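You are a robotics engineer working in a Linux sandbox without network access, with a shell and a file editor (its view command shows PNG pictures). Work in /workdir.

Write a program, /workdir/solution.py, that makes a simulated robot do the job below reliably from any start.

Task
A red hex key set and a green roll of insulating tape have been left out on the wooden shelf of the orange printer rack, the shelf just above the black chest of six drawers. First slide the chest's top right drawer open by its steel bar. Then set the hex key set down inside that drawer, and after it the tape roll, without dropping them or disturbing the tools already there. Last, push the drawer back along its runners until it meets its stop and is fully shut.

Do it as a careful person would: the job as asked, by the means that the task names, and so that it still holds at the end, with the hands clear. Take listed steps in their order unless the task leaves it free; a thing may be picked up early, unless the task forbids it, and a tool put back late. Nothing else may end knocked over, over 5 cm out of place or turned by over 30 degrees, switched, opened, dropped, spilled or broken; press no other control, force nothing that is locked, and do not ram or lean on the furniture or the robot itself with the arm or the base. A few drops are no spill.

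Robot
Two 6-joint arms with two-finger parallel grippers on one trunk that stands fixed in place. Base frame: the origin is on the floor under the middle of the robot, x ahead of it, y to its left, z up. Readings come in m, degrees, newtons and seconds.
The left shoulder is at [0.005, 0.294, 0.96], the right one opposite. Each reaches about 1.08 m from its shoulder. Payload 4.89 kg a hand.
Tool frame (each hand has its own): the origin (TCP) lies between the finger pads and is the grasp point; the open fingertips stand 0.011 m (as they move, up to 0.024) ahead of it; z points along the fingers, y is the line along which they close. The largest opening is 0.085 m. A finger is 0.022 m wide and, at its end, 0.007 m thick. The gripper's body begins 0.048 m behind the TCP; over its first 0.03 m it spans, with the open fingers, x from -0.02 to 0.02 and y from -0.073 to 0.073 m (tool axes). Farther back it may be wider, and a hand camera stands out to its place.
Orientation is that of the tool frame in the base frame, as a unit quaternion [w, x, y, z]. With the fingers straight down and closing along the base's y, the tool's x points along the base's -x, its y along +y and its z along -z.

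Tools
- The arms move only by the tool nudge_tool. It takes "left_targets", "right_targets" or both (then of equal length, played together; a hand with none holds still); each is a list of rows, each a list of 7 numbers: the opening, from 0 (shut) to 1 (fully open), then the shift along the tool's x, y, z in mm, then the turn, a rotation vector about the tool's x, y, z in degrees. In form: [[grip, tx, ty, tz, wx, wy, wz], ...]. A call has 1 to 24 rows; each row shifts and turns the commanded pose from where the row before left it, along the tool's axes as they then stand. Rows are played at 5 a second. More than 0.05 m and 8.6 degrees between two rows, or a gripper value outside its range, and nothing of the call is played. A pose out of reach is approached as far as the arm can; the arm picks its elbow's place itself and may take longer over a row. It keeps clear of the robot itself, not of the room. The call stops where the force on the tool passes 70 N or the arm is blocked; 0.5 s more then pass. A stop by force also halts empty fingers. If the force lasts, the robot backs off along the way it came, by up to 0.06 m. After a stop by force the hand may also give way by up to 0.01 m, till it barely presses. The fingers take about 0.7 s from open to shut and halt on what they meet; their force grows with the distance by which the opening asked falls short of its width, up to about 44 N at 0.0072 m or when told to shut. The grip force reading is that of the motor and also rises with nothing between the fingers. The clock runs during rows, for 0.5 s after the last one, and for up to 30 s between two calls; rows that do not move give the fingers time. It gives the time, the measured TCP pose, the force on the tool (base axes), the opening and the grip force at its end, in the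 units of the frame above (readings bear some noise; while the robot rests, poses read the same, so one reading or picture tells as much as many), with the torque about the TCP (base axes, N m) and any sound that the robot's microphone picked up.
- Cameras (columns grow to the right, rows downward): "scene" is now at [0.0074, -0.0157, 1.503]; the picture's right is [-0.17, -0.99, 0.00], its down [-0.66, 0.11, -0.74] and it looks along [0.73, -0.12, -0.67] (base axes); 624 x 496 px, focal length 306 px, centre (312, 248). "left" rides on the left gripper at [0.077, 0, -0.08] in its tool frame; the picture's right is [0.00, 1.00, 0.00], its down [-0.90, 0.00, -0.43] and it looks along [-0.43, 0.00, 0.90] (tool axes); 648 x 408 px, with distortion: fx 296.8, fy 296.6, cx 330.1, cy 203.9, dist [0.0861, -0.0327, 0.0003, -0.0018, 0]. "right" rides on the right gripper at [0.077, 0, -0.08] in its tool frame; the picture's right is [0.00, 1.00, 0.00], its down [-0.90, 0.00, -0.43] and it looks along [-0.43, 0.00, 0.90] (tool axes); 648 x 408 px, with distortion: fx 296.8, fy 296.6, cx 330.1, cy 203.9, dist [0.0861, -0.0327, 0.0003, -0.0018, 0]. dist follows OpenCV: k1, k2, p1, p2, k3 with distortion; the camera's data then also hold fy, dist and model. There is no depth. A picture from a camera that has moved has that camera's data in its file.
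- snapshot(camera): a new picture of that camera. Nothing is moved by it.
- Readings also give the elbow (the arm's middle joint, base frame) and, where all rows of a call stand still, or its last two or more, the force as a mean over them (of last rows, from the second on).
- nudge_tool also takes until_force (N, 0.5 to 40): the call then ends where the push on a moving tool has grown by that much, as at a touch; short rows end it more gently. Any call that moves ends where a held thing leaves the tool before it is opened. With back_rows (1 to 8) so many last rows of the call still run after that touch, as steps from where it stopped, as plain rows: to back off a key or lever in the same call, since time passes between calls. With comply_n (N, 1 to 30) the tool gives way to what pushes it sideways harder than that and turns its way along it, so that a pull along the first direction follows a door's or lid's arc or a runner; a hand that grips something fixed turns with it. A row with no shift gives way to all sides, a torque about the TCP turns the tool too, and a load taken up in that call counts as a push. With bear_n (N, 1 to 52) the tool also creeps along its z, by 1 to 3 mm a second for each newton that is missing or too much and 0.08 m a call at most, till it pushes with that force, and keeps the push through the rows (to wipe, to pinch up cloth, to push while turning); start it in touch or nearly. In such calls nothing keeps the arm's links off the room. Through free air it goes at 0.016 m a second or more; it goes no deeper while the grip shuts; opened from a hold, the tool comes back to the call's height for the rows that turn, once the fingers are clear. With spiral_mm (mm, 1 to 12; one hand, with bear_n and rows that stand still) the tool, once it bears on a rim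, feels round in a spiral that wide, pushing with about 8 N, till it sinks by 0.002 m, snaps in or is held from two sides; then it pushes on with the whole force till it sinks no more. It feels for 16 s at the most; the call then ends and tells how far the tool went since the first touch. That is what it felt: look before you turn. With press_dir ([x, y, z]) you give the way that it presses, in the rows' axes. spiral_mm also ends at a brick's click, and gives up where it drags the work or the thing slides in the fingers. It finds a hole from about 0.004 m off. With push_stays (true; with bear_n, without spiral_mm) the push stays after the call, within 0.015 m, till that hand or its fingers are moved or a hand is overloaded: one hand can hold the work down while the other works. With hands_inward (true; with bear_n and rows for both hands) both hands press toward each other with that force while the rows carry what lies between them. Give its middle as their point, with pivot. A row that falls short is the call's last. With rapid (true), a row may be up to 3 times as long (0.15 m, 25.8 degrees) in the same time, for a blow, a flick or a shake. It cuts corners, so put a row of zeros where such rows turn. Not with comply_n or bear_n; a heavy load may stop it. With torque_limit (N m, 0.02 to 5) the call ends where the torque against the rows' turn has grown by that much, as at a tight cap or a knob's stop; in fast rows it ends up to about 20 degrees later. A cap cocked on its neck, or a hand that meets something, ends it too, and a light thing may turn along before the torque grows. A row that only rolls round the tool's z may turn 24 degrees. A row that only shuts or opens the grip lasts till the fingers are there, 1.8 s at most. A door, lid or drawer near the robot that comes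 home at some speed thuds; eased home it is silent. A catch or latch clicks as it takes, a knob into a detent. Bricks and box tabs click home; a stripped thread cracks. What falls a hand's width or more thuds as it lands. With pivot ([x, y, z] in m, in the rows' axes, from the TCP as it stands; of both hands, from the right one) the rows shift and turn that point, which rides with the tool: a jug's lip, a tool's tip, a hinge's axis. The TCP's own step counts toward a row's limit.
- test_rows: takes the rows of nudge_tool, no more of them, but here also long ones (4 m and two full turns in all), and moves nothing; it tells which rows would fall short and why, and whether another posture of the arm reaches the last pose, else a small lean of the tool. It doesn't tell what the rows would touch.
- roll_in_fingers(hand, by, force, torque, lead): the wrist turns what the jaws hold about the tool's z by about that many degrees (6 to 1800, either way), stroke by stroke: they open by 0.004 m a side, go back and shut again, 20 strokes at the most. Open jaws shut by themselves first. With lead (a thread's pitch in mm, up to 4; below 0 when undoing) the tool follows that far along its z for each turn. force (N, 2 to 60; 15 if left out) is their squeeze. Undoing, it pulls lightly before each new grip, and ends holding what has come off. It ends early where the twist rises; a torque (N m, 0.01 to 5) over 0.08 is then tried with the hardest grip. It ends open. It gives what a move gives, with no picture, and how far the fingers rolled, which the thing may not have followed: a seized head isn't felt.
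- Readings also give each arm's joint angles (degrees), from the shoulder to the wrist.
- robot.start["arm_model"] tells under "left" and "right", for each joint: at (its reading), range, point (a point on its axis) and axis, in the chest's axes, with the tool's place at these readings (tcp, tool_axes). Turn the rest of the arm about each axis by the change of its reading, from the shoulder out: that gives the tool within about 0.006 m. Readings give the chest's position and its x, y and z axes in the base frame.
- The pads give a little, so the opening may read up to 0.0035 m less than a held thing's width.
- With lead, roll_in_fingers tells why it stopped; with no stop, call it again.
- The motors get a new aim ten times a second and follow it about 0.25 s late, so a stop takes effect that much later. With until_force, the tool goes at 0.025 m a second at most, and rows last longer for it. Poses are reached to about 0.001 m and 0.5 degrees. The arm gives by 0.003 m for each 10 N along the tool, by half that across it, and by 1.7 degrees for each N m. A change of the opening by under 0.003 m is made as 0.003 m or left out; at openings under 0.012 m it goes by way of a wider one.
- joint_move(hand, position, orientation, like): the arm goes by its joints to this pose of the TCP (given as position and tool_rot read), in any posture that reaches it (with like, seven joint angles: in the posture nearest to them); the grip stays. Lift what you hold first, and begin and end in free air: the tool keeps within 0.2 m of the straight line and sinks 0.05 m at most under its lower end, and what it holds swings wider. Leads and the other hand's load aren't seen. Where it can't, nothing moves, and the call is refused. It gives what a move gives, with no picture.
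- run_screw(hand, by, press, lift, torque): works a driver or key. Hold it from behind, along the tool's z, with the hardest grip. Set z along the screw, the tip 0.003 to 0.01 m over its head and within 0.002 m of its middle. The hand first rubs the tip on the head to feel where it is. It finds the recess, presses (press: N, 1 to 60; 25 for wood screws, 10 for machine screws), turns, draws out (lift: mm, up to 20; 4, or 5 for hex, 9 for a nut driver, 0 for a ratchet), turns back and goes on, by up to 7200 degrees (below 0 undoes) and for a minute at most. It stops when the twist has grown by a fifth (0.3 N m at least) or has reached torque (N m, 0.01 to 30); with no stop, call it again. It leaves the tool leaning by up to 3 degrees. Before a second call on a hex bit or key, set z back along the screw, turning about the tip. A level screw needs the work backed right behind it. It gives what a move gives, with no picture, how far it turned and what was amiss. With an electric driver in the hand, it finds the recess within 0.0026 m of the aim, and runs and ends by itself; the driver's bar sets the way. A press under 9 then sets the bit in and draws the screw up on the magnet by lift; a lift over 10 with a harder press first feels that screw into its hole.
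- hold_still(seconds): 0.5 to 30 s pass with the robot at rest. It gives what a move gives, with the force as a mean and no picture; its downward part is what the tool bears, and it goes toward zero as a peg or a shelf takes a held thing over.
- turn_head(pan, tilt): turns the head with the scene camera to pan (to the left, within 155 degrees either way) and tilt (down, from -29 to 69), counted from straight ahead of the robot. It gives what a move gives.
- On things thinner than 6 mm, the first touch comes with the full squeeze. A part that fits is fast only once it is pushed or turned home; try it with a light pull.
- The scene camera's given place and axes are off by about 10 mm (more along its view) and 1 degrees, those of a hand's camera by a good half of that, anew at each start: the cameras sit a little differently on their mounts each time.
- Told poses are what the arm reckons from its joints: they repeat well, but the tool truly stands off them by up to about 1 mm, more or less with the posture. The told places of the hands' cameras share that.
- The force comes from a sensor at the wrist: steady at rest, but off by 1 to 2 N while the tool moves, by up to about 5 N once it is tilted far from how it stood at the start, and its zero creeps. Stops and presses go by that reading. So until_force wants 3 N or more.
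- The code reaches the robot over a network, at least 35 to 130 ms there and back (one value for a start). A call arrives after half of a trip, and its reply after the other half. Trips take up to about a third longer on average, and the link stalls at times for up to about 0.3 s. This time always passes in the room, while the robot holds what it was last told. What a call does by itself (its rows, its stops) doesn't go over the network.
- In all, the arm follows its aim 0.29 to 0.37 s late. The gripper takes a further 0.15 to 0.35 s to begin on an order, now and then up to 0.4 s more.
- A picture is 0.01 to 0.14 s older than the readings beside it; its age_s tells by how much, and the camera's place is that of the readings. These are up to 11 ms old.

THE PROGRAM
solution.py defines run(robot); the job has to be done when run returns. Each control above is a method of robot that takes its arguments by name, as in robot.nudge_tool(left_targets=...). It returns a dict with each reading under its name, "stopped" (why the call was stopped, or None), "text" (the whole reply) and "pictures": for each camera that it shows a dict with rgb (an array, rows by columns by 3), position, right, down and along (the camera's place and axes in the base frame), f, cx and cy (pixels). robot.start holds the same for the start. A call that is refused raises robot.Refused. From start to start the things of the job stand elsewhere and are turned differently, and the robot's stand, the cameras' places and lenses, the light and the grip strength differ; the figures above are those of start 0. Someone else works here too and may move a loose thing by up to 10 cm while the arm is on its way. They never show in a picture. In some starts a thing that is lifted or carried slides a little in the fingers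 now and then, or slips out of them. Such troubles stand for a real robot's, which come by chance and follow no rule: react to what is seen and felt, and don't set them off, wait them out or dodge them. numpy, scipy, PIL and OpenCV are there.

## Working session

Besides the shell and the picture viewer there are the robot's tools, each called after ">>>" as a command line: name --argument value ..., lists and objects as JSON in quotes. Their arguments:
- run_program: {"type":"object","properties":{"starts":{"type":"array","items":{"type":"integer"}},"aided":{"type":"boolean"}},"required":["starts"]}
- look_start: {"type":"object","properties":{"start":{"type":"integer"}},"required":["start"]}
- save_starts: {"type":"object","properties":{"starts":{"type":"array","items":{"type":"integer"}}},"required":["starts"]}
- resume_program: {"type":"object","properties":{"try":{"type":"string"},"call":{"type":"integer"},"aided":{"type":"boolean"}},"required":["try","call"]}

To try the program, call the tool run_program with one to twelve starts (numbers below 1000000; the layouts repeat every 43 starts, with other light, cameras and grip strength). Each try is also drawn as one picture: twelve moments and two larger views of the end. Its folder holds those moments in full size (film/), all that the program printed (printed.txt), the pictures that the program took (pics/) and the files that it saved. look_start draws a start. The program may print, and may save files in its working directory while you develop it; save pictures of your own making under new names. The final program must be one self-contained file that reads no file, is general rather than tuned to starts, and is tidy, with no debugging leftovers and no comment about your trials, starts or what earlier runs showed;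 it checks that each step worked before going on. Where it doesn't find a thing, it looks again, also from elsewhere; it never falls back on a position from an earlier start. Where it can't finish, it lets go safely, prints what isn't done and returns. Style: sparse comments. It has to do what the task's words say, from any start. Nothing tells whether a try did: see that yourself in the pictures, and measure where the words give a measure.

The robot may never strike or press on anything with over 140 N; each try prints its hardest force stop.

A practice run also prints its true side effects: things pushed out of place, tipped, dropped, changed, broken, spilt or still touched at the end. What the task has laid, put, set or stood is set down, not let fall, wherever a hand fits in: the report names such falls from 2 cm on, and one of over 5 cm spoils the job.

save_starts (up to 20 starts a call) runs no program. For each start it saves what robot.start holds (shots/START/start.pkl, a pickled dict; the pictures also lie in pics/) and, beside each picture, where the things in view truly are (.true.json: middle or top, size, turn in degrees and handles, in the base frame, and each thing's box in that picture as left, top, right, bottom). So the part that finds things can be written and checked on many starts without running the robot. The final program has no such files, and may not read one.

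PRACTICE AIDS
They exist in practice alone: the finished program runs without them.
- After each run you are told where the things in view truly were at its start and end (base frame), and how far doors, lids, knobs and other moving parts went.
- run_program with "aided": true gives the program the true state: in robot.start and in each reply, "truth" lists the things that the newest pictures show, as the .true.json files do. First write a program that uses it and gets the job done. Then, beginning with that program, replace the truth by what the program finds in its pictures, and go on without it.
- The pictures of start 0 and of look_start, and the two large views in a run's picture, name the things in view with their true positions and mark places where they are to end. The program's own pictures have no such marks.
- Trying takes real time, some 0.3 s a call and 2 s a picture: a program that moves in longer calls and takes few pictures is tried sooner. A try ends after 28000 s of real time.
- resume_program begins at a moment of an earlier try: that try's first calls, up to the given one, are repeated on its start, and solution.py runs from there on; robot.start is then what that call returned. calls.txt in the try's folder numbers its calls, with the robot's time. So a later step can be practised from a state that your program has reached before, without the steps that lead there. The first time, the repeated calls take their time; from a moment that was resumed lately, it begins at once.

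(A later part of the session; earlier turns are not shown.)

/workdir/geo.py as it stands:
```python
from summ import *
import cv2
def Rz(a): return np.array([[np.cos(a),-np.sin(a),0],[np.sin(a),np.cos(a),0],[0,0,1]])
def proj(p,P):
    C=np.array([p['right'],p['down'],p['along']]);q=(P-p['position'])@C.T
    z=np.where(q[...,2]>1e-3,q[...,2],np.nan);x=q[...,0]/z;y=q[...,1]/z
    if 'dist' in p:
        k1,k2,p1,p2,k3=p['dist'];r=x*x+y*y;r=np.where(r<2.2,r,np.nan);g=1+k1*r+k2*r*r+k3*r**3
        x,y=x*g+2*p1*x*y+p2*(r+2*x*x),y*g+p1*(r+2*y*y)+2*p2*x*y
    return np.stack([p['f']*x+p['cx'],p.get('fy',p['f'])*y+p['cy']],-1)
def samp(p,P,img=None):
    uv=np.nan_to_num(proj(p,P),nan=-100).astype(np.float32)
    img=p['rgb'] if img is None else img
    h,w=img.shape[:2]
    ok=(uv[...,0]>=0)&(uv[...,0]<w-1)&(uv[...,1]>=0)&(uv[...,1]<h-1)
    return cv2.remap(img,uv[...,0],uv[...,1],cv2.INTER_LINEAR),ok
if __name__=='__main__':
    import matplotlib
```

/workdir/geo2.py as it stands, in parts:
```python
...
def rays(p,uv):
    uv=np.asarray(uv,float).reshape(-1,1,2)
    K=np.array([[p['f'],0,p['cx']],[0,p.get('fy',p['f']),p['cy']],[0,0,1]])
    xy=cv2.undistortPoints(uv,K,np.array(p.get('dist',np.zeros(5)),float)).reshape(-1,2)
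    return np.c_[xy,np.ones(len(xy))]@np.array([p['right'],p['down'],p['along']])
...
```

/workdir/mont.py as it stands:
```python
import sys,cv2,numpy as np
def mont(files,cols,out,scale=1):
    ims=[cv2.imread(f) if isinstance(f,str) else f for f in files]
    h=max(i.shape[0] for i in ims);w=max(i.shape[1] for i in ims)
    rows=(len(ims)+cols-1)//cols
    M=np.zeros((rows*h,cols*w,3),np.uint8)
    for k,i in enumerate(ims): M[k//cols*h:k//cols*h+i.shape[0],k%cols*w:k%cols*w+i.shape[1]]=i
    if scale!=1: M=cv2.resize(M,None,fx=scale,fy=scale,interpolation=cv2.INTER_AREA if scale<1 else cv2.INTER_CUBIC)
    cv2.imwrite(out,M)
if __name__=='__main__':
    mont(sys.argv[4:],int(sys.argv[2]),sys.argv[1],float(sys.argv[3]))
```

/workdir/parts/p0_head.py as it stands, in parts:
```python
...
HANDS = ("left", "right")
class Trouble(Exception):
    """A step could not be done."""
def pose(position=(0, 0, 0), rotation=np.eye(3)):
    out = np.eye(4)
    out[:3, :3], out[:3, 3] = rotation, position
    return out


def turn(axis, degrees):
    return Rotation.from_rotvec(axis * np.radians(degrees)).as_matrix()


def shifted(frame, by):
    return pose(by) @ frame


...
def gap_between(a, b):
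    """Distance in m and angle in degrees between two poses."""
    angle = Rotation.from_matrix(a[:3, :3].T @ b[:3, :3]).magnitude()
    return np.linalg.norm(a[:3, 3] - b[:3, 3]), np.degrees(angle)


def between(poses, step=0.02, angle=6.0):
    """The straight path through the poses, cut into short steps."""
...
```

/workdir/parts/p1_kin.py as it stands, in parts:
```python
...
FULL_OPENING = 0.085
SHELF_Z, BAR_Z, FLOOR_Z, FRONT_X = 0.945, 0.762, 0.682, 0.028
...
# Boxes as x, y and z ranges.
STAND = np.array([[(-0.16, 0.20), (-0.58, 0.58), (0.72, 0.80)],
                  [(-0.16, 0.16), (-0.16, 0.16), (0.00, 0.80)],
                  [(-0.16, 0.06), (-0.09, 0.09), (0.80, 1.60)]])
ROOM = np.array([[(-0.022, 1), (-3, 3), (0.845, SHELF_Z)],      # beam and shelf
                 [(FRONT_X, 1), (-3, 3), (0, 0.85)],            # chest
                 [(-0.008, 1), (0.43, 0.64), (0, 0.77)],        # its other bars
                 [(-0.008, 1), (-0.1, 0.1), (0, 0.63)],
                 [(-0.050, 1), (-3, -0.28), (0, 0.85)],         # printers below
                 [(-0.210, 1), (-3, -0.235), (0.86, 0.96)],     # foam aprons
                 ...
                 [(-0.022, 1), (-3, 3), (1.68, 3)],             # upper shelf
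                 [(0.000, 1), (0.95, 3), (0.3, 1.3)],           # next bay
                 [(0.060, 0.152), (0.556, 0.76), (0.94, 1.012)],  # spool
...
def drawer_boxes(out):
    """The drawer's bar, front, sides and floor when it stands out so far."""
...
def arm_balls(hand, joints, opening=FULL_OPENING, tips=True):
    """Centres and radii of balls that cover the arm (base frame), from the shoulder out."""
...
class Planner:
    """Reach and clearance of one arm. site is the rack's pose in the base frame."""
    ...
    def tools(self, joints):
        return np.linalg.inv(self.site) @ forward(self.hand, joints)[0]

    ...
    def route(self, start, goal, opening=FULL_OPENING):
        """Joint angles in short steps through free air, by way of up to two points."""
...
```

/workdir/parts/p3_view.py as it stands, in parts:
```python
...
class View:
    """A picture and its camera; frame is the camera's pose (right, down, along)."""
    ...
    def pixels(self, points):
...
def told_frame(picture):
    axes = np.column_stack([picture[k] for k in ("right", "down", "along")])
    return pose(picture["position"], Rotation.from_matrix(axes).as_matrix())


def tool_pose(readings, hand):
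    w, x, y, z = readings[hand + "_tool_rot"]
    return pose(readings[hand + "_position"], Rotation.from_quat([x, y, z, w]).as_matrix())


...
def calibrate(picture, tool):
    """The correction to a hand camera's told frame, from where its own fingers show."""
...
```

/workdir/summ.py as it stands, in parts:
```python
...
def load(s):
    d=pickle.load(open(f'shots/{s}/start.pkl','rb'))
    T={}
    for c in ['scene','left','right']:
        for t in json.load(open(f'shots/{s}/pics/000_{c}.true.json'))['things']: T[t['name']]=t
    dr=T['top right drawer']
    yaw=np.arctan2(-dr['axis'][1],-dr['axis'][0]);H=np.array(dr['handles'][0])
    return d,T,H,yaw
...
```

View /workdir/runs/005_start0/film.png

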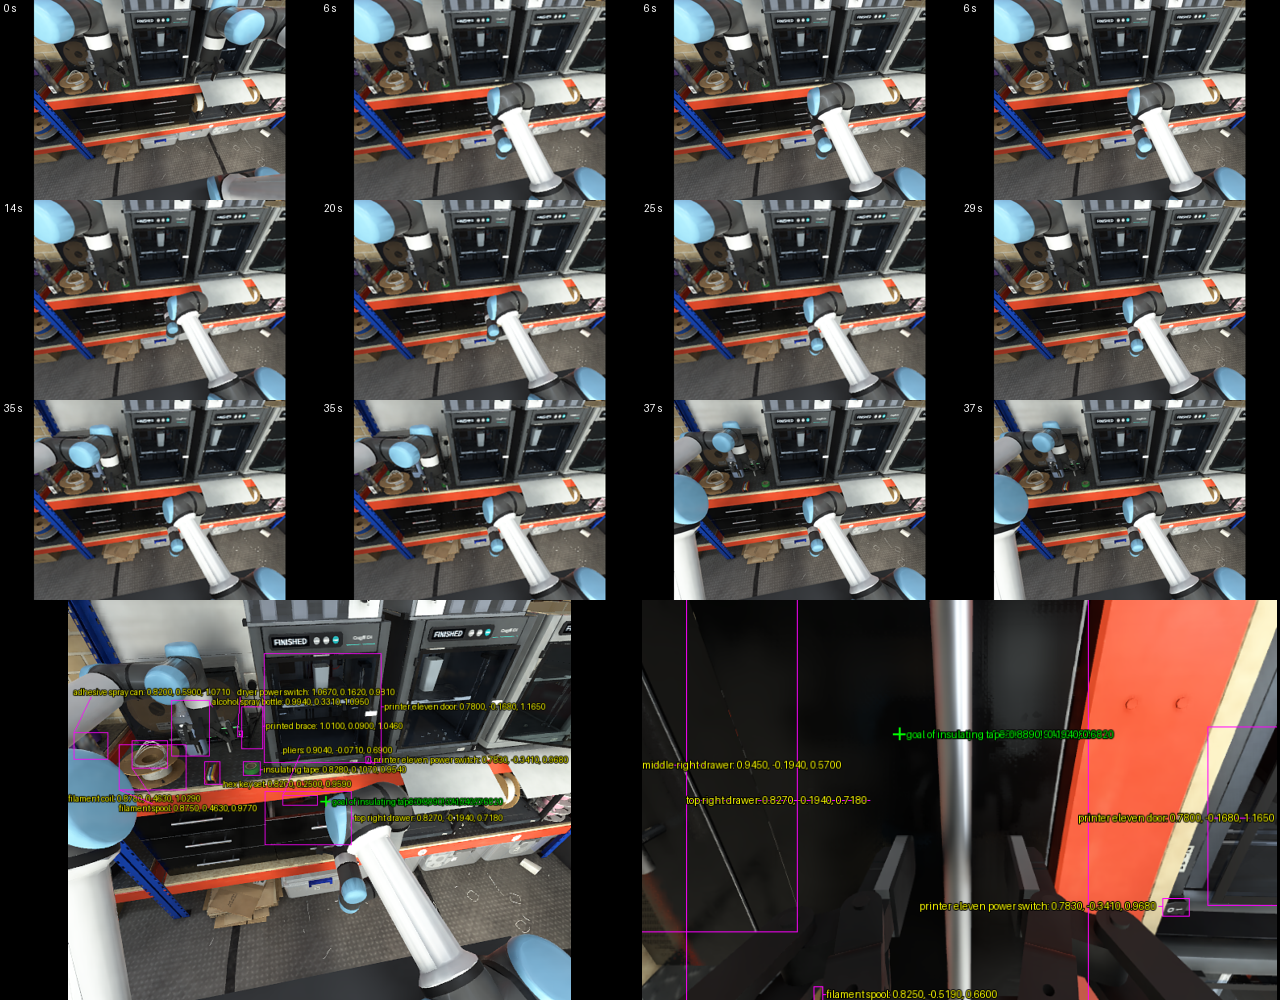

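```bash
cd /workdir; cat > parts/p2_move.py <<'E'
# ---------------------------------------------------------------- moving

def rows_for(start, poses, opening, step, angle):
    """nudge_tool rows that follow the poses, each at most so long."""
    fine = between([start, *poses], step / 4, angle / 4)
    rows, last = [], start
    for here, after in zip(fine[1:], [*fine[2:], None]):
        if after is None or (np.array(gap_between(last, after)) > (step, angle)).any():
            change = np.linalg.inv(last) @ here
            spin = Rotation.from_matrix(change[:3, :3]).as_rotvec(degrees=True)
            rows.append(([min(opening / FULL_OPENING, 1.0), *(1000 * change[:3, 3]), *spin], here))
            last = here
    return rows


class Body:
    """The robot, seen from the rack's frame."""

    def __init__(self, robot):
        self.robot, self.now = robot, robot.start
        self.site, self.drawer_out = np.eye(4), 0.0
        self.asked = dict.fromkeys(HANDS, FULL_OPENING)
        self.mount = {"scene": np.eye(4)}

    def tool(self, hand):
        return np.linalg.inv(self.site) @ tool_pose(self.now, hand)

    def joints(self, hand):
        return np.radians(np.delete(self.now[hand + "_joint angles"], 2))

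    def force(self, hand):
        return self.now[hand + "_wrist_force"] @ self.site[:3, :3]

    def width(self, hand):
        return self.now[hand + "_opening"]

    def planner(self, hand, alone=False, drawer=True):
        boxes = np.vstack([ROOM, drawer_boxes(self.drawer_out)]) if drawer else ROOM
        other = HANDS[hand == "left"]
        return Planner(hand, self.site, boxes, None if alone else arm_balls(other, self.joints(other)))

    def view(self, camera):
        """A new picture, with its camera in the rack's frame."""
        picture = self.robot.snapshot(camera=camera)["pictures"][camera]
        return View(picture, np.linalg.inv(self.site) @ told_frame(picture) @ self.mount[camera])

    def nudge(self, hand, rows, **options):
        self.now = self.robot.nudge_tool(**{hand + "_targets": np.array(rows, float).tolist()}, **options)
        return self.now["stopped"]

    def follow(self, hand, poses, step=0.03, angle=6.0, **options):
        """Move the tool through the poses; gives the reason if it was stopped."""
        while True:
            rows = rows_for(self.tool(hand), poses, self.asked[hand], step, angle)
            stopped = self.nudge(hand, [row for row, _ in rows[:24]], **options)
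            if stopped or len(rows) <= 24:
                return stopped
            poses = [p for _, p in rows[24:]]

    def reach(self, hand, poses, step=0.03, angle=6.0):
        """Move through free air and check that the tool arrived."""
        stopped = self.follow(hand, poses, step, angle)
        for _ in range(2):
            miss, swing = gap_between(self.tool(hand), poses[-1])
            if stopped or miss > 0.04 or (miss < 0.002 and swing < 1):
                break
            stopped = self.follow(hand, poses[-1:], step, angle)
        miss, swing = gap_between(self.tool(hand), poses[-1])
        if stopped or miss > 0.008 or swing > 4:
            raise Trouble(f"the {hand} hand did not get where it was sent ({stopped or f'{miss:.3f} m short'})")

    def travel(self, hand, goal):
        planner = self.planner(hand)
        joints = planner.joints(goal)[0]
        path = None if np.isnan(joints[0]) else planner.route(self.joints(hand), joints, self.asked[hand])
        if path is None:
            raise Trouble(f"no free way for the {hand} hand")
        self.reach(hand, planner.tools(path[1:]), 0.04, 7.5)

    def grip(self, hand, opening):
        self.asked[hand] = opening
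        self.nudge(hand, [[min(opening / FULL_OPENING, 1.0)] + [0] * 6])
        return self.width(hand)


E
cat > parts/dbg.py <<'E'
import pickle as _pk
_n=Body.nudge
def _nudge(self,hand,rows,**o):
    r=_n(self,hand,rows,**o);L=self.now
    np.set_printoptions(suppress=True,precision=4,linewidth=200)
    print('  t',L['time_s'],hand[0],len(rows),self.tool(hand)[:3,3],'F',self.force(hand).round(1),'w',L[hand+'_opening'],np.degrees(self.joints(hand)).round().astype(int),o or '',(r or '')[:110],*[l for l in L['text'].split('\n') if 'sound' in l or 'reach' in l or 'heard' in l or 'short' in l])
    return r
Body.nudge=_nudge
_v=Body.view;_k=[0]
def _view(self,camera):
    v=_v(self,camera);_k[0]+=1
    _pk.dump(dict(picture=v.picture,frame=v.frame,site=self.site,out=self.drawer_out,now={k:x for k,x in self.now.items() if k!='pictures'},camera=camera,mount=self.mount[camera]),open('v%02d.pkl'%_k[0],'wb'))
    print('  view',_k[0],camera);return v
Body.view=_view
E
cat > parts/ex2.py <<'E'
G=np.array([[0,0,1.],[1,0,0],[0,1,0]])
def bar(out,yaw,pitch,flip,back=0):
    R=turn(Y,pitch)@turn(Z,yaw)@G@turn(Z,180*flip);return pose(np.array([-out,0,BAR_Z])-back*R[:,2],R)
DOWN=np.diag([-1.,1,-1])
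def run(robot):
    b=Body(robot);T={t['name']:t for t in robot.start['truth']}
    H=np.array(T['top right drawer']['handles'][0]);b.site=pose(H*[1,1,0])
    for h in HANDS: b.mount[h]=calibrate(robot.start['pictures'][h],tool_pose(robot.start,h))[0]
    for pan,tilt in ((150,30),(-150,30),(-80,30),(80,30),(0,-20),(-10,42)):
        robot.turn_head(pan=pan,tilt=tilt);b.view('scene')
    p=b.tool('left')[:3,3]
    b.reach('left',[pose(p+[.05,0.05,0],turn(Y,75)@DOWN)]);b.view('left')
    b.reach('left',[pose(p+[0.05,0.05,0.1],turn(Y,115)@DOWN)]);b.view('left')
    b.reach('left',[pose(p+[0,0.2,0],DOWN)])
    h='right'
    b.travel(h,bar(0,-15,5,0,.12));b.view(h)
    b.grip(h,.04)
    b.reach(h,[bar(0,-15,5,0,.03)])
    b.follow(h,[bar(0,-15,5,0,-.02)],.005,until_force=4)
    b.follow(h,[shifted(b.tool(h),[-.004,0,0])])
    b.grip(h,0);x0=b.tool(h)[0,3]
    b.follow(h,[shifted(b.tool(h),[-.08,0,0])],.012,comply_n=6)
    print(b.tool(h))
    b.grip(h,.03);b.drawer_out=x0-b.tool(h)[0,3]
    b.reach(h,[bar(b.drawer_out,-15,50,0)]);b.grip(h,0)
    x1=b.tool(h)[0,3]
    b.follow(h,[shifted(b.tool(h),[-(.315-b.drawer_out),0,0])],.012,comply_n=6)
    print(b.tool(h))
    b.grip(h,.03);b.drawer_out+=x1-b.tool(h)[0,3]
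    b.reach(h,[bar(b.drawer_out,-15,50,0,.05)]);b.view(h)
    b.grip(h,.085)
    b.travel(h,pose([-.3,-.3,1.15],DOWN));b.view(h);b.view('scene')
    h='left'
    b.travel(h,pose([-.16,.0,.98],DOWN));b.view(h)
    b.travel(h,pose([-.16,.05,.9],turn(Z,-90)@DOWN));b.view(h)
    b.travel(h,pose([-.12,.0,.88],turn(Y,-10)@DOWN));b.view(h)
    b.travel(h,pose([.05,.39,1.12],turn(Y,-10)@DOWN));b.view(h)
    r=robot.snapshot(camera='scene');print(r['truth'])
E
cat > mk.sh <<'E'
#!/bin/bash
cd /workdir/parts; cat p0_head.py p1_kin.py p3_view.py p2_move.py "$@" > ../solution.py
E
chmod +x mk.sh; ./mk.sh dbg.py ex2.py
cat > views.py <<'E'
import sys,pickle,glob
from mont import mont
d=sys.argv[1];ks=sys.argv[4:] or [f[-6:-4] for f in sorted(glob.glob(d+'/v*.pkl'))]
mont([pickle.load(open('%s/v%02d.pkl'%(d,int(k)),'rb'))['picture']['rgb'][...,::-1] for k in ks],int(sys.argv[2]),'v/a.png',float(sys.argv[3]))
E
```

```text
(no output)
```

>>> run_program --starts '[0]' --aided true

```text
start 0: the program crashed; ended at 22 s after 15 calls; force stops 0; side effects: none; picture: runs/006_start0/film.png
truly, at the start (base frame, m): top right drawer middle [0.945, -0.194, 0.718], slid to 0.0 (shut 0.0, open 0.33); hex key set middle [0.82, 0.25, 0.959], turned 0.0 degrees; insulating tape middle [0.828, 0.107, 0.954], turned -103.0 degrees; printer eleven door middle [0.78, -0.168, 1.165], turned to 0.0 degrees (shut 0.0, open 125.0); printer eleven power switch middle [0.783, -0.341, 0.968], turned to 9.0 degrees (shut -9.0, open 9.0); printer eleven print key middle [0.779, -0.199, 1.369], slid to -0.0 (shut 0.0, open 0.002); printer eleven bed key middle [0.779, -0.173, 1.369], slid to -0.0 (shut 0.0, open 0.002); printer eleven load key middle [0.779, -0.147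, 1.369], slid to -0.0 (shut 0.0, open 0.002); left feeder slot dial middle [0.784, -0.272, 1.458], turned to 150.0 degrees (shut 0.0, open 150.0); printer twelve door middle [0.784, -0.621, 1.165], turned to 0.0 degrees (shut 0.0, open 125.0)
truly, at the end (base frame, m): top right drawer middle [0.945, -0.194, 0.718], slid to 0.0 (shut 0.0, open 0.33); hex key set middle [0.82, 0.25, 0.959], turned 0.0 degrees; insulating tape middle [0.828, 0.107, 0.954], turned -103.0 degrees; printer eleven door middle [0.78, -0.168, 1.165], turned to 0.0 degrees (shut 0.0, open 125.0); printer eleven power switch middle [0.783, -0.341, 0.968], turned to 9.0 degrees (shut -9.0, open 9.0); printer eleven print key middle [0.779, -0.199, 1.369], slid to -0.0 (shut 0.0, open 0.002); printer eleven bed key middle [0.779, -0.173, 1.369], slid to -0.0 (shut 0.0, open 0.002); printer eleven load key middle [0.779, -0.147, 1.369], slid to -0.0 (shut 0.0, open 0.002); left feeder slot dial middle [0.784, -0.272, 1.458], turned to 150.0 degrees (shut 0.0, open 150.0); printer twelve door middle [0.784, -0.621, 1.165], turned to 0.0 degrees (shut 0.0, open 125.0)
truly, parts that move: top right drawer slides from 0 (shut) to 330 (open) mm: 0 at the start, 0 to 0 on the way, 0 at the end; printer eleven door turns from 0 (shut) to 125 (open) degrees: 0 at the start, 0 to 0 on the way, 0 at the end; printer eleven power switch turns from -9 (shut) to 9 (open) degrees: 9 at the start, 9 to 9 on the way, 9 at the end; printer eleven print key slides from 0 (shut) to 2 (open) mm: -0 at the start, -0 to -0 on the way, -0 at the end; printer eleven bed key slides from 0 (shut) to 2 (open) mm: -0 at the start, -0 to -0 on the way, -0 at the end; printer eleven load key slides from 0 (shut) to 2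 (open) mm: -0 at the start, -0 to -0 on the way, -0 at the end; left feeder slot dial turns from 0 (shut) to 150 (open) degrees: 150 at the start, 150 to 150 on the way, 150 at the end; printer twelve door turns from 0 (shut) to 125 (open) degrees: 0 at the start, 0 to 0 on the way, 0 at the end
  view 1 scene
  view 2 scene
  view 3 scene
  view 4 scene
  view 5 scene
  view 6 scene
  t 20.7 l 13 [-0.2552  0.3397  1.2097] F [ 1.6  1.1 -1.5] w 0.0851 [11 54 13 -8 79  3]  
  view 7 left
  t 21.7 l 7 [-0.2554  0.3397  1.2171] F [ 2.3  1.  -2. ] w 0.0851 [ 11  59   2 -17  79   2]   left hand out of reach, approached as far as the arm can: row 1 (row 1: joint 3 at its end (1 is at the shoulder); short by 0.007 m and 3.0 degrees)
Traceback (most recent call last):
  File "solution.py", line 480, in run
    b.reach('left',[pose(p+[0.05,0.05,0.1],turn(Y,115)@DOWN)]);b.view('left')
    ~~~~~~~^^^^^^^^^^^^^^^^^^^^^^^^^^^^^^^^^^^^^^^^^^^^^^^^^^^
  File "solution.py", line 438, in reach
    raise Trouble(f"the {hand} hand did not get where it was sent ({stopped or f'{miss:.3f} m short'})")
<run_path>.Trouble: the left hand did not get where it was sent (0.093 m short)
```

```bash
cd /workdir; python3 views.py runs/006_start0 4 0.7; cp v/a.png v/b.png; python3 - <<'E'
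s=open('parts/ex2.py').read()
a=s.index("    for pan,tilt");b=s.index("    h='right'")
s=s[:a]+"    b.travel('left',pose([-.35,.55,1.25],turn(Y,95)@DOWN));b.view('left');b.travel('left',pose([-.35,.55,1.2],DOWN))\n"+s[b:]
open('parts/ex2.py','w').write(s)
E
./mk.sh dbg.py ex2.py
```

```text
(no output)
```

View /workdir/v/b.png

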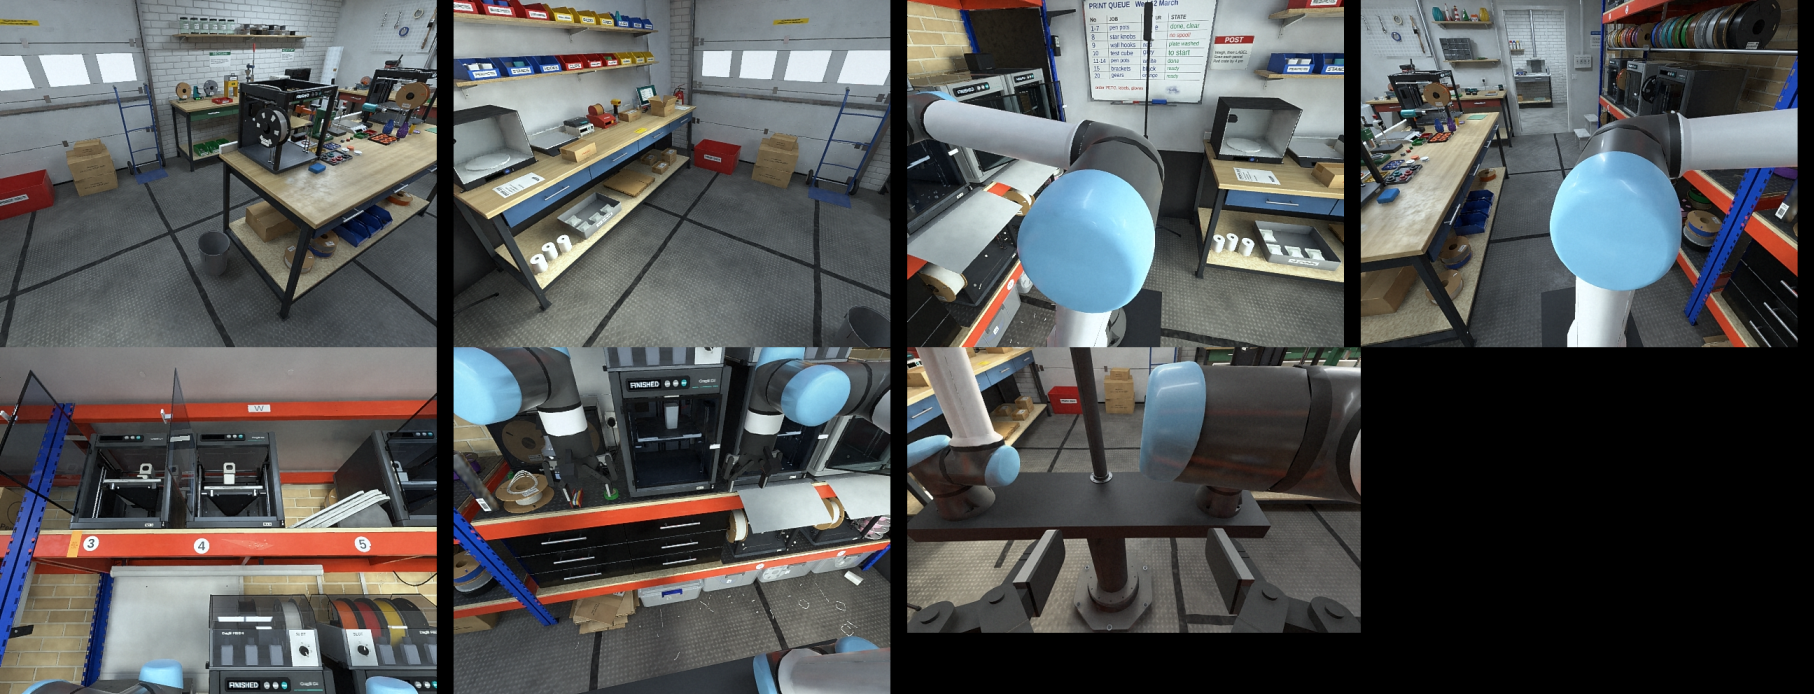

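```bash
cd /workdir; cat > t.py <<'E'
from geo2 import *
def hit(k,uv,z):
    d=pickle.load(open('runs/006_start0/v%02d.pkl'%k,'rb'));p=d['picture']
    r=rays(p,np.array(uv)/.7);return (p['position']+r*((z-p['position'][2])/r[:,2:])).round(3)
O=np.array([.769,-.194,0])
print(hit(1,[(312,222),(222,150),(436,160),(270,175),(240,160)],.9)-O, hit(1,[(284,316)],0)-O)
print(hit(7,[(1101-907,480-347),(1270-907,527-347),(1,527-347),(1040-907,474-347)],.7975))
E
python3 t.py; python3 - <<'E'
s=open('/workdir/parts/p1_kin.py').read()
s=s.replace("""                  [(-0.16, 0.06), (-0.09, 0.09), (0.80, 1.60)]])""","""                  [(-0.12, -0.02), (-0.03, 0.03), (0.80, 1.45)],
                  [(-0.13, 0.05), (-0.08, 0.08), (1.42, 1.58)]])""")
s=s.replace("[(-0.16, 0.20), (-0.58, 0.58), (0.72, 0.80)]","[(-0.16, 0.19), (-0.58, 0.58), (0.74, 0.80)]")
s=s.replace("""                 [(0.000, 1), (0.95, 3)""","""                 [(-0.400, 1), (-3, 3), (1.80, 3)],             # open doors on it
                 [(-3, -1.25), (0.70, 3), (0, 0.98)],           # workbench
                 [(0.000, 1), (0.95, 3)""")
open('/workdir/parts/p1_kin.py','w').write(s)
E
./mk.sh dbg.py ex2.py
```

```text
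[[-1.332  0.922  0.9  ]
 [-2.159  0.977  0.9  ]
 [-1.32   2.106  0.9  ]
 [-1.716  1.035  0.9  ]
 [-1.961  0.997  0.9  ]] [[-1.38   0.999  0.   ]]
[[-0.08  -0.002  0.798]
 [ 0.153  0.545  0.798]
 [ 0.148 -0.535  0.798]
 [-0.119 -0.251  0.798]]
```

>>> run_program --starts '[0]' --aided true

```text
start 0: the program ran to its end; ended at 67 s after 34 calls; force stops 0; side effects: none; picture: runs/007_start0/film.png
truly, at the start (base frame, m): top right drawer middle [0.945, -0.194, 0.718], slid to 0.0 (shut 0.0, open 0.33); hex key set middle [0.82, 0.25, 0.959], turned 0.0 degrees; insulating tape middle [0.828, 0.107, 0.954], turned -103.0 degrees; printer eleven door middle [0.78, -0.168, 1.165], turned to 0.0 degrees (shut 0.0, open 125.0); printer eleven power switch middle [0.783, -0.341, 0.968], turned to 9.0 degrees (shut -9.0, open 9.0); printer eleven print key middle [0.779, -0.199, 1.369], slid to -0.0 (shut 0.0, open 0.002); printer eleven bed key middle [0.779, -0.173, 1.369], slid to -0.0 (shut 0.0, open 0.002); printer eleven load key middle [0.779, -0.147, 1.369], slid to -0.0 (shut 0.0, open 0.002); left feeder slot dial middle [0.784, -0.272, 1.458], turned to 150.0 degrees (shut 0.0, open 150.0); printer twelve door middle [0.784, -0.621, 1.165], turned to 0.0 degrees (shut 0.0, open 125.0)
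truly, at the end (base frame, m): top right drawer middle [0.635, -0.194, 0.718], slid to 0.3096 (shut 0.0, open 0.33); hex key set middle [0.82, 0.25, 0.959], turned 0.0 degrees; black chest top right drawer top [0.697, -0.194, 0.682], turned -90.0 degrees; insulating tape middle [0.828, 0.107, 0.954], turned -103.0 degrees; alcohol spray bottle middle [0.994, 0.331, 1.095], turned -98.0 degrees; printed brace middle [1.01, 0.09, 1.046], turned -90.0 degrees; dryer dry key middle [1.065, 0.222, 0.985], slid to -0.0 (shut 0.0, open 0.002); dryer power switch middle [1.067, 0.162, 0.981], turned to 9.0 degrees (shut -9.0, open 9.0); filament coil middle [0.878, 0.463, 1.029], turned -90.0 degrees; filament spool middle [0.875, 0.463, 0.977], turned -50.0 degrees; taped foam apron middle [0.667, -0.63, 0.92], its own corners [[0.553, -0.45, 0.877], [0.553, -0.81, 0.878], [0.785, -0.81, 0.948], [0.785, -0.45, 0.948]], 97% lying open; printer twelve door middle [0.784, -0.621, 1.165], turned to 0.0 degrees (shut 0.0, open 125.0); printer eleven door middle [0.78, -0.168, 1.165], turned to 0.0 degrees (shut 0.0, open 125.0); dryer lid middle [1.144, 0.351, 1.24], turned to -0.0 degrees (shut 0.0, open 100.0); clear plastic bag middle [1.007, 0.49, 0.954]; printer eleven power switch middle [0.783, -0.341, 0.968], turned to 9.0 degrees (shut -9.0, open 9.0)
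truly, parts that move: top right drawer slides from 0 (shut) to 330 (open) mm: 0 at the start, 0 to 309.6 on the way, 309.6 at the end; printer eleven door turns from 0 (shut) to 125 (open) degrees: 0 at the start, 0 to 0 on the way, 0 at the end; printer eleven power switch turns from -9 (shut) to 9 (open) degrees: 9 at the start, 9 to 9 on the way, 9 at the end; printer eleven print key slides from 0 (shut) to 2 (open) mm: -0 at the start, -0 to -0 on the way, -0 at the end; printer eleven bed key slides from 0 (shut) to 2 (open) mm: -0 at the start, -0 to -0 on the way, -0 at the end; printer eleven load key slides from 0 (shut) to 2 (open) mm: -0 at the start, -0 to -0 on the way, -0 at the end; left feeder slot dial turns from 0 (shut) to 150 (open) degrees: 150 at the start, 150 to 150 on the way, 150 at the end; printer twelve door turns from 0 (shut) to 125 (open) degrees: 0 at the start, 0 to 0 on the way, 0 at the end
 -90.0}, {'name': 'insulating tape', 'centre': [0.828, 0.107, 0.954], 'size': [0.062, 0.062, 0.019], 'yaw': -103.0, 'tilt': 0, 'foot_top_z': [0.945, 0.964]}, {'name': 'alcohol spray bottle', 'centre': [0.994, 0.331, 1.095], 'size': [0.096, 0.056, 0.3], 'yaw': -98.0, 'tilt': 0, 'foot_top_z': [0.945, 1.245]}, {'name': 'printed brace', 'centre': [1.01, 0.09, 1.046], 'size': [0.033, 0.044, 0.21], 'yaw': -90.0, 'tilt': 28, 'foot_top_z': [0.945, 1.146]}, {'name': 'dryer dry key', 'centre': [1.065, 0.222, 0.985], 'handles': [[1.062, 0.222, 0.985]], 'moves': 'slides', 'axis': [1.0, 0.05, 0.0], 'now': -0.0, 'shut_open': [0.0, 0.002]}, {'name': 'dryer power switch', 'centre': [1.067, 0.162, 0.981], 'handles': [[1.061, 0.162, 0.974]], 'moves': 'turns', 'axis': [-0.05, 1.0, 0.0], 'pivot': [1.07, 0.162, 0.981], 'now': 9.0, 'shut_open': [-9.0, 9.0]}, {'name':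 'filament coil', 'centre': [0.878, 0.463, 1.029], 'size': [0.116, 0.106, 0.04], 'yaw': -90.0, 'tilt': 0, 'foot_top_z': [1.009, 1.049]}, {'name': 'filament spool', 'centre': [0.875, 0.463, 0.977], 'size': [0.2, 0.2, 0.064], 'yaw': -50.0, 'tilt': 0, 'foot_top_z': [0.945, 1.009]}, {'name': 'taped foam apron', 'centre': [0.667, -0.63, 0.92], 'corners': [[0.785, -0.81, 0.948], [0.785, -0.45, 0.948], [0.553, -0.45, 0.877], [0.553, -0.81, 0.878]], 'top_z': 0.949, 'own_corners': [[0.553, -0.45, 0.877], [0.553, -0.81, 0.878], [0.785, -0.81, 0.948], [0.785, -0.45, 0.948]], 'lies_open': 0.97}, {'name': 'printer twelve door', 'centre': [0.784, -0.621, 1.165], 'handles': [[0.759, -0.773, 1.165]], 'moves': 'turns', 'axis': [0.0, 0.0, -1.0], 'pivot': [0.784, -0.452, 1.145], 'now': 0.0, 'shut_open': [0.0, 125.0]}, {'name': 'printer eleven door', 'centre': [0.78, -0.168, 1.165], 'handles': [[0.755, -0.32, 1.165]], 'moves': 'turns', 'axis': [0.0, 0.0, -1.0], 'pivot': [0.78, 0.001, 1.145], 'now': 0.0, 'shut_open': [0.0, 125.0]}, {'name': 'dryer lid', 'centre': [1.144, 0.351, 1.24], 'handles': [[1.047, 0.346, 1.241]], 'moves': 'turns', 'axis': [-0.05, 1.0, 0.0], 'pivot': [1.23, 0.356, 1.232], 'now': -0.0, 'shut_open': [0.0, 100.0]}, {'name': 'clear plastic bag', 'centre': [1.007, 0.49, 0.954], 'corners': [[1.036, 0.426, 0.965], [1.033, 0.555, 0.965], [0.977, 0.553, 0.947], [0.98, 0.425, 0.947]], 'top_z': 0.965}, {'name': 'printer eleven power switch', 'centre': [0.783, -0.341, 0.968], 'handles': [[0.777, -0.341, 0.961]], 'moves': 'turns', 'axis': [0.0, 1.0, 0.0], 'pivot': [0.785, -0.341, 0.968], 'now': 9.0, 'shut_open': [-9.0, 9.0]}]
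```

```bash
cd /workdir; head -n -1 runs/007_start0/printed.txt | cut -c1-220; python3 views.py runs/007_start0 3 1 3 4 5 6 7 8
```

```text
  t 4.5 l 15 [-0.3495  0.55    1.2499] F [ 2.3  1.6 -2.6] w 0.0851 [-7 29 62 -5 97  1]  
  view 1 left
  t 8.2 l 14 [-0.3503  0.5499  1.2   ] F [-0.3 -0.1 -0.2] w 0.0851 [-12 -20  98  78  90 -11]  
  t 14.1 r 24 [-0.1655 -0.0057  0.6479] F [-0.9 -1.2  0.2] w 0.0851 [ 20  57 115 197 119  55]  
  t 17.4 r 13 [-0.1153  0.0318  0.7716] F [-0.3 -2.6 -0.3] w 0.0851 [ 26  73 100 257 130  93]  
  view 2 right
  t 19.2 r 1 [-0.1153  0.0319  0.7717] F [-0.2 -2.7 -0.4] w 0.0399 [ 26  73 100 257 130  93]  
  t 20.7 r 4 [-0.029   0.0076  0.7648] F [-1.2 -2.  -0.4] w 0.0399 [ 19  76  90 250 124  92]  
  t 23.0 r 11 [ 0.0014 -0.0009  0.7617] F [-1.7 -2.2  0.4] w 0.0399 [ 17  77  86 247 122  92] {'until_force': 4} stopped in row 9 (right hand): the force on the tool changed by as much as was asked; the commanded pose no
  t 24.0 r 1 [-0.0023 -0.001   0.7619] F [ 0.1 -2.3  0.5] w 0.0399 [ 17  77  86 247 123  92]  
  t 25.7 r 1 [-0.0023 -0.001   0.7621] F [ 0.5 -2.2  1.8] w 0.0118 [ 17  77  86 247 123  92]  
  t 27.8 r 7 [-0.0786 -0.0011  0.7622] F [10.3 -1.3  0.6] w 0.0118 [ 20  75  98 257 125  92] {'comply_n': 6} 
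[[ 0.2589  0.0847  0.9622 -0.0786]
 [ 0.9656  0.0009 -0.2599 -0.0011]
 [-0.0229  0.9964 -0.0816  0.7622]
 [ 0.      0.      0.      1.    ]]
  t 29.8 r 1 [-0.0786 -0.0011  0.7622] F [ 0.2 -2.1  0.9] w 0.0304 [ 20  75  98 257 125  92]  
  t 32.1 r 8 [-0.0808 -0.0004  0.7624] F [-1.2 -1.   0.6] w 0.0304 [ 17  47 110 193 116 104]  
  t 33.1 r 1 [-0.0775  0.0005  0.7634] F [-5.5 -1.5  3.2] w 0.0308 [ 17  48 110 193 115 105]  
  t 34.6 r 1 [-0.0761  0.0004  0.7618] F [-0.1 -0.7  1.2] w 0.0118 [ 17  48 110 193 115 104]  
  t 39.3 r 20 [-0.3094  0.0001  0.7616] F [11.2 -5.7 -0.3] w 0.0118 [ 29  41 140 211 121 115] {'comply_n': 6} 
[[ 0.164   0.7636  0.6245 -0.3094]
 [ 0.9678 -0.002  -0.2517  0.0001]
 [-0.191   0.6457 -0.7393  0.7616]
 [ 0.      0.      0.      1.    ]]
  t 41.3 r 1 [-0.3103  0.0002  0.7617] F [-2.9 -2.5 -0.3] w 0.0304 [ 29  40 141 211 121 115]  
  t 42.4 r 2 [-0.345   0.0139  0.7994] F [-0.6 -1.8  0. ] w 0.0304 [ 34  31 143 201 124 121]  
  t 43.3 r 1 [-0.3412  0.0137  0.7988] F [-0.6 -0.7 -0.3] w 0.0304 [ 33  32 143 202 123 120]  
  view 3 right
  t 44.9 r 1 [-0.3415  0.0137  0.7991] F [-0.7 -0.6 -0.3] w 0.0851 [ 33  31 143 202 123 120]  
  t 50.1 r 20 [-0.2989 -0.2993  1.1502] F [ 0.7  0.  -0.7] w 0.0851 [-29 -13 101  88  90 -29]  
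  view 4 right
  view 5 scene
  t 54.8 l 19 [-0.1601 -0.0004  0.9794] F [ 0.1  0.6 -0.1] w 0.0851 [39 49 44 93 90 39]  
  view 6 left
  t 58.5 l 14 [-0.1602  0.0511  0.9005] F [ 0.2 -0.7  0.6] w 0.0851 [ 36  45  62 107  90 -54]  
  view 7 left
  t 62.1 l 14 [-0.1199 -0.0003  0.8794] F [-0.1  0.2  0.2] w 0.0851 [ 39  53  54 115  96  39]  
  view 8 left
  t 67.0 l 19 [0.0518 0.3894 1.1204] F [-0.3 -0.2  0. ] w 0.0851 [ 7 36 48 94 91  7]  
  view 9 left
```

View /workdir/v/a.png

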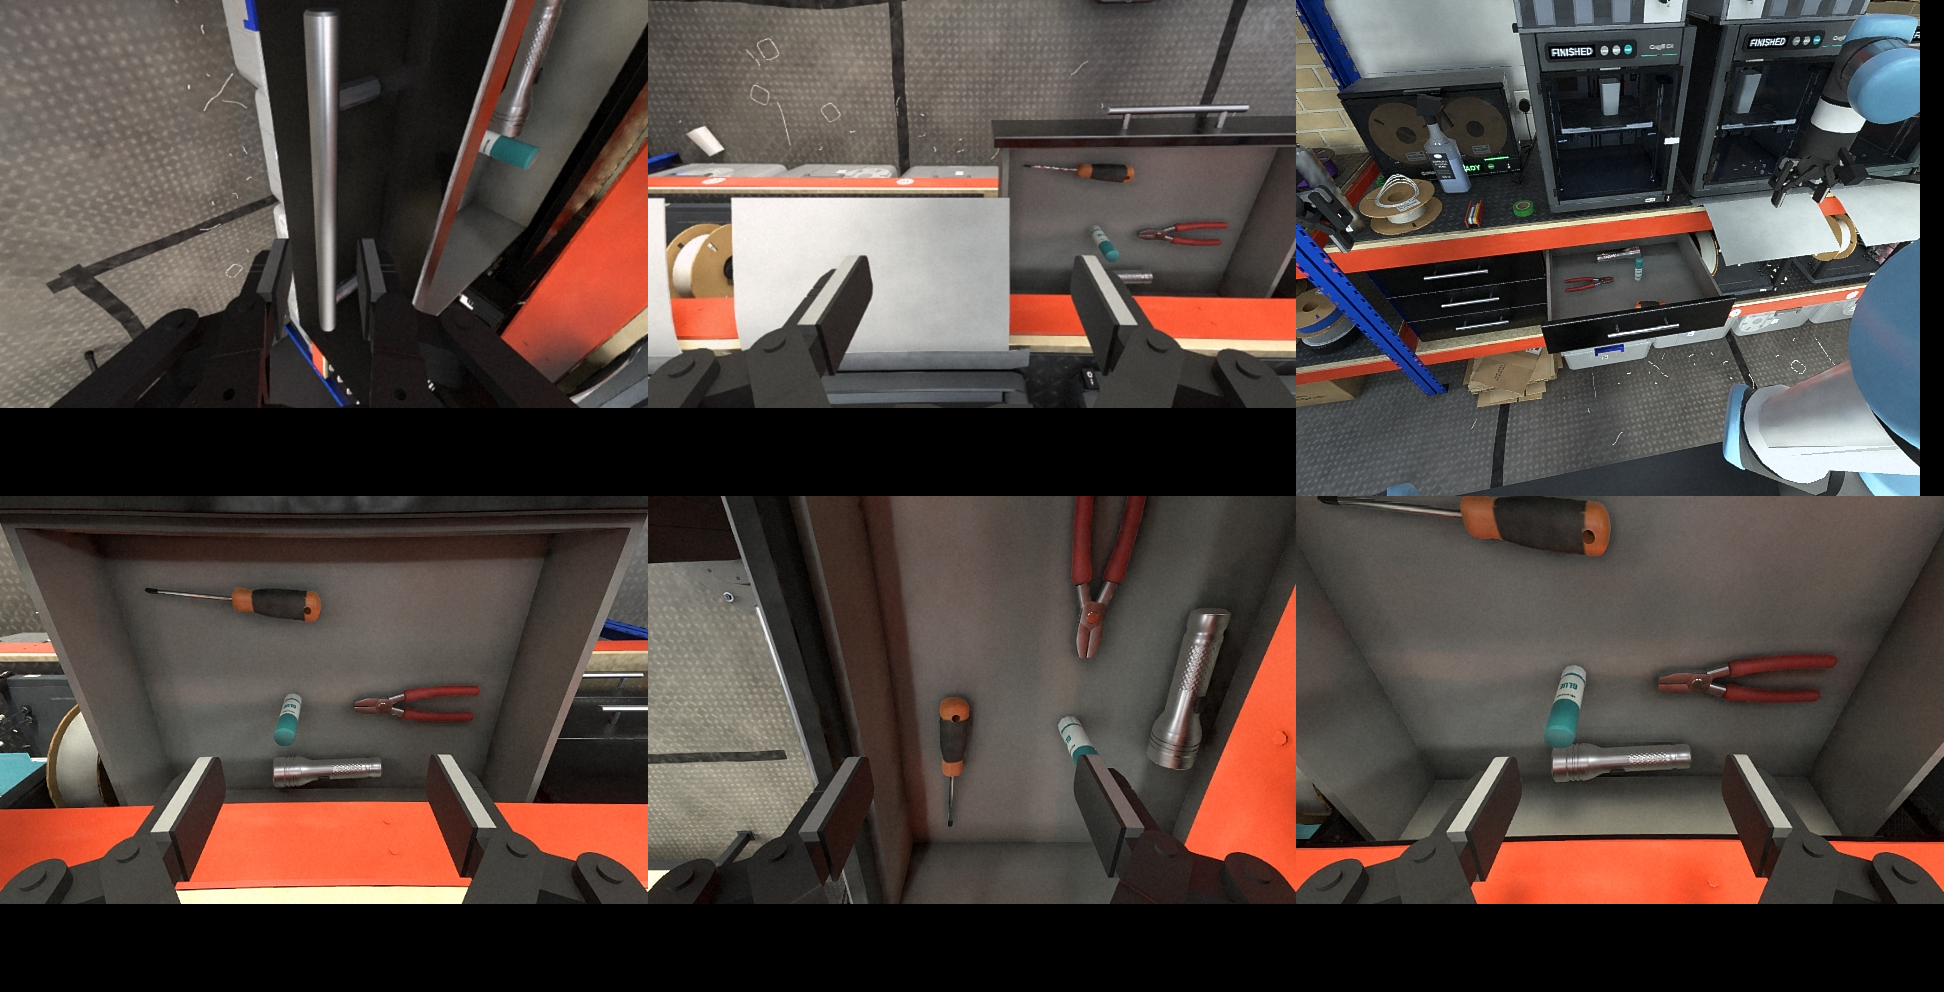

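```bash
cd /workdir; cat > lib.py <<'E'
import pickle,glob,json,os,sys
for f in ('p0_head','p1_kin','p3_view','p2_move','p4_see','p5_task'):
    if os.path.exists(f'/workdir/parts/{f}.py'): exec(open(f'/workdir/parts/{f}.py').read())
from mont import mont
np.set_printoptions(suppress=True,precision=4,linewidth=200)
def lv(run,k):
    d=pickle.load(open('%s/v%02d.pkl'%(run,k),'rb'));return View(d['picture'],d['frame']),d
def line(im,v,P,col=(0,255,255),s=1):
    P=np.array(P,float);Q=np.vstack([np.linspace(a,b,20) for a,b in zip(P,P[1:])]);uv=v.pixels(Q)
    cv2.polylines(im,[np.int32(((uv+.5)*s-.5)*8)],False,col,1,cv2.LINE_AA,3)
def rect(x0,x1,y0,y1,z): return [(x0,y0,z),(x1,y0,z),(x1,y1,z),(x0,y1,z),(x0,y0,z)]
def big(v,s=1.5): return cv2.resize(v.picture['rgb'][...,::-1],None,fx=s,fy=s,interpolation=cv2.INTER_CUBIC)
E
cat > t.py <<'E'
from lib import *
ims=[];o=.3096
for k in (4,6,7,9):
    v,d=lv('runs/007_start0',k);im=big(v);print(d['mount'][:3,3])
    line(im,v,rect(.048-o,.42-o,-.225,.225,.682),s=1.5);line(im,v,rect(.048-o,.42-o,-.225,.225,.78),(0,255,0),1.5)
    line(im,v,rect(.028-o,.048-o,-.268,.268,.794),(255,255,0),1.5);line(im,v,rect(-.006-o,.006-o,-.09,.09,.762),(255,0,255),1.5)
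    line(im,v,rect(.051-.0525,.051+.0525,.444-.018,.444+.018,.973),s=1.5)
    line(im,v,[(.059+.031*np.cos(a),.301+.031*np.sin(a),.964) for a in np.linspace(0,6.3,20)],s=1.5)
    line(im,v,[(-.02,-.5,.925),(-.02,.8,.925)],s=1.5);line(im,v,rect(.003,.3,-.1,.228,.96),s=1.5)
    ims.append(im)
mont(ims,2,'v/a.png')
E
python3 t.py
```

```text
[ 0.0026  0.002  -0.0097]
[ 0.0017 -0.0012 -0.0087]
[ 0.0017 -0.0012 -0.0087]
[ 0.0017 -0.0012 -0.0087]
```

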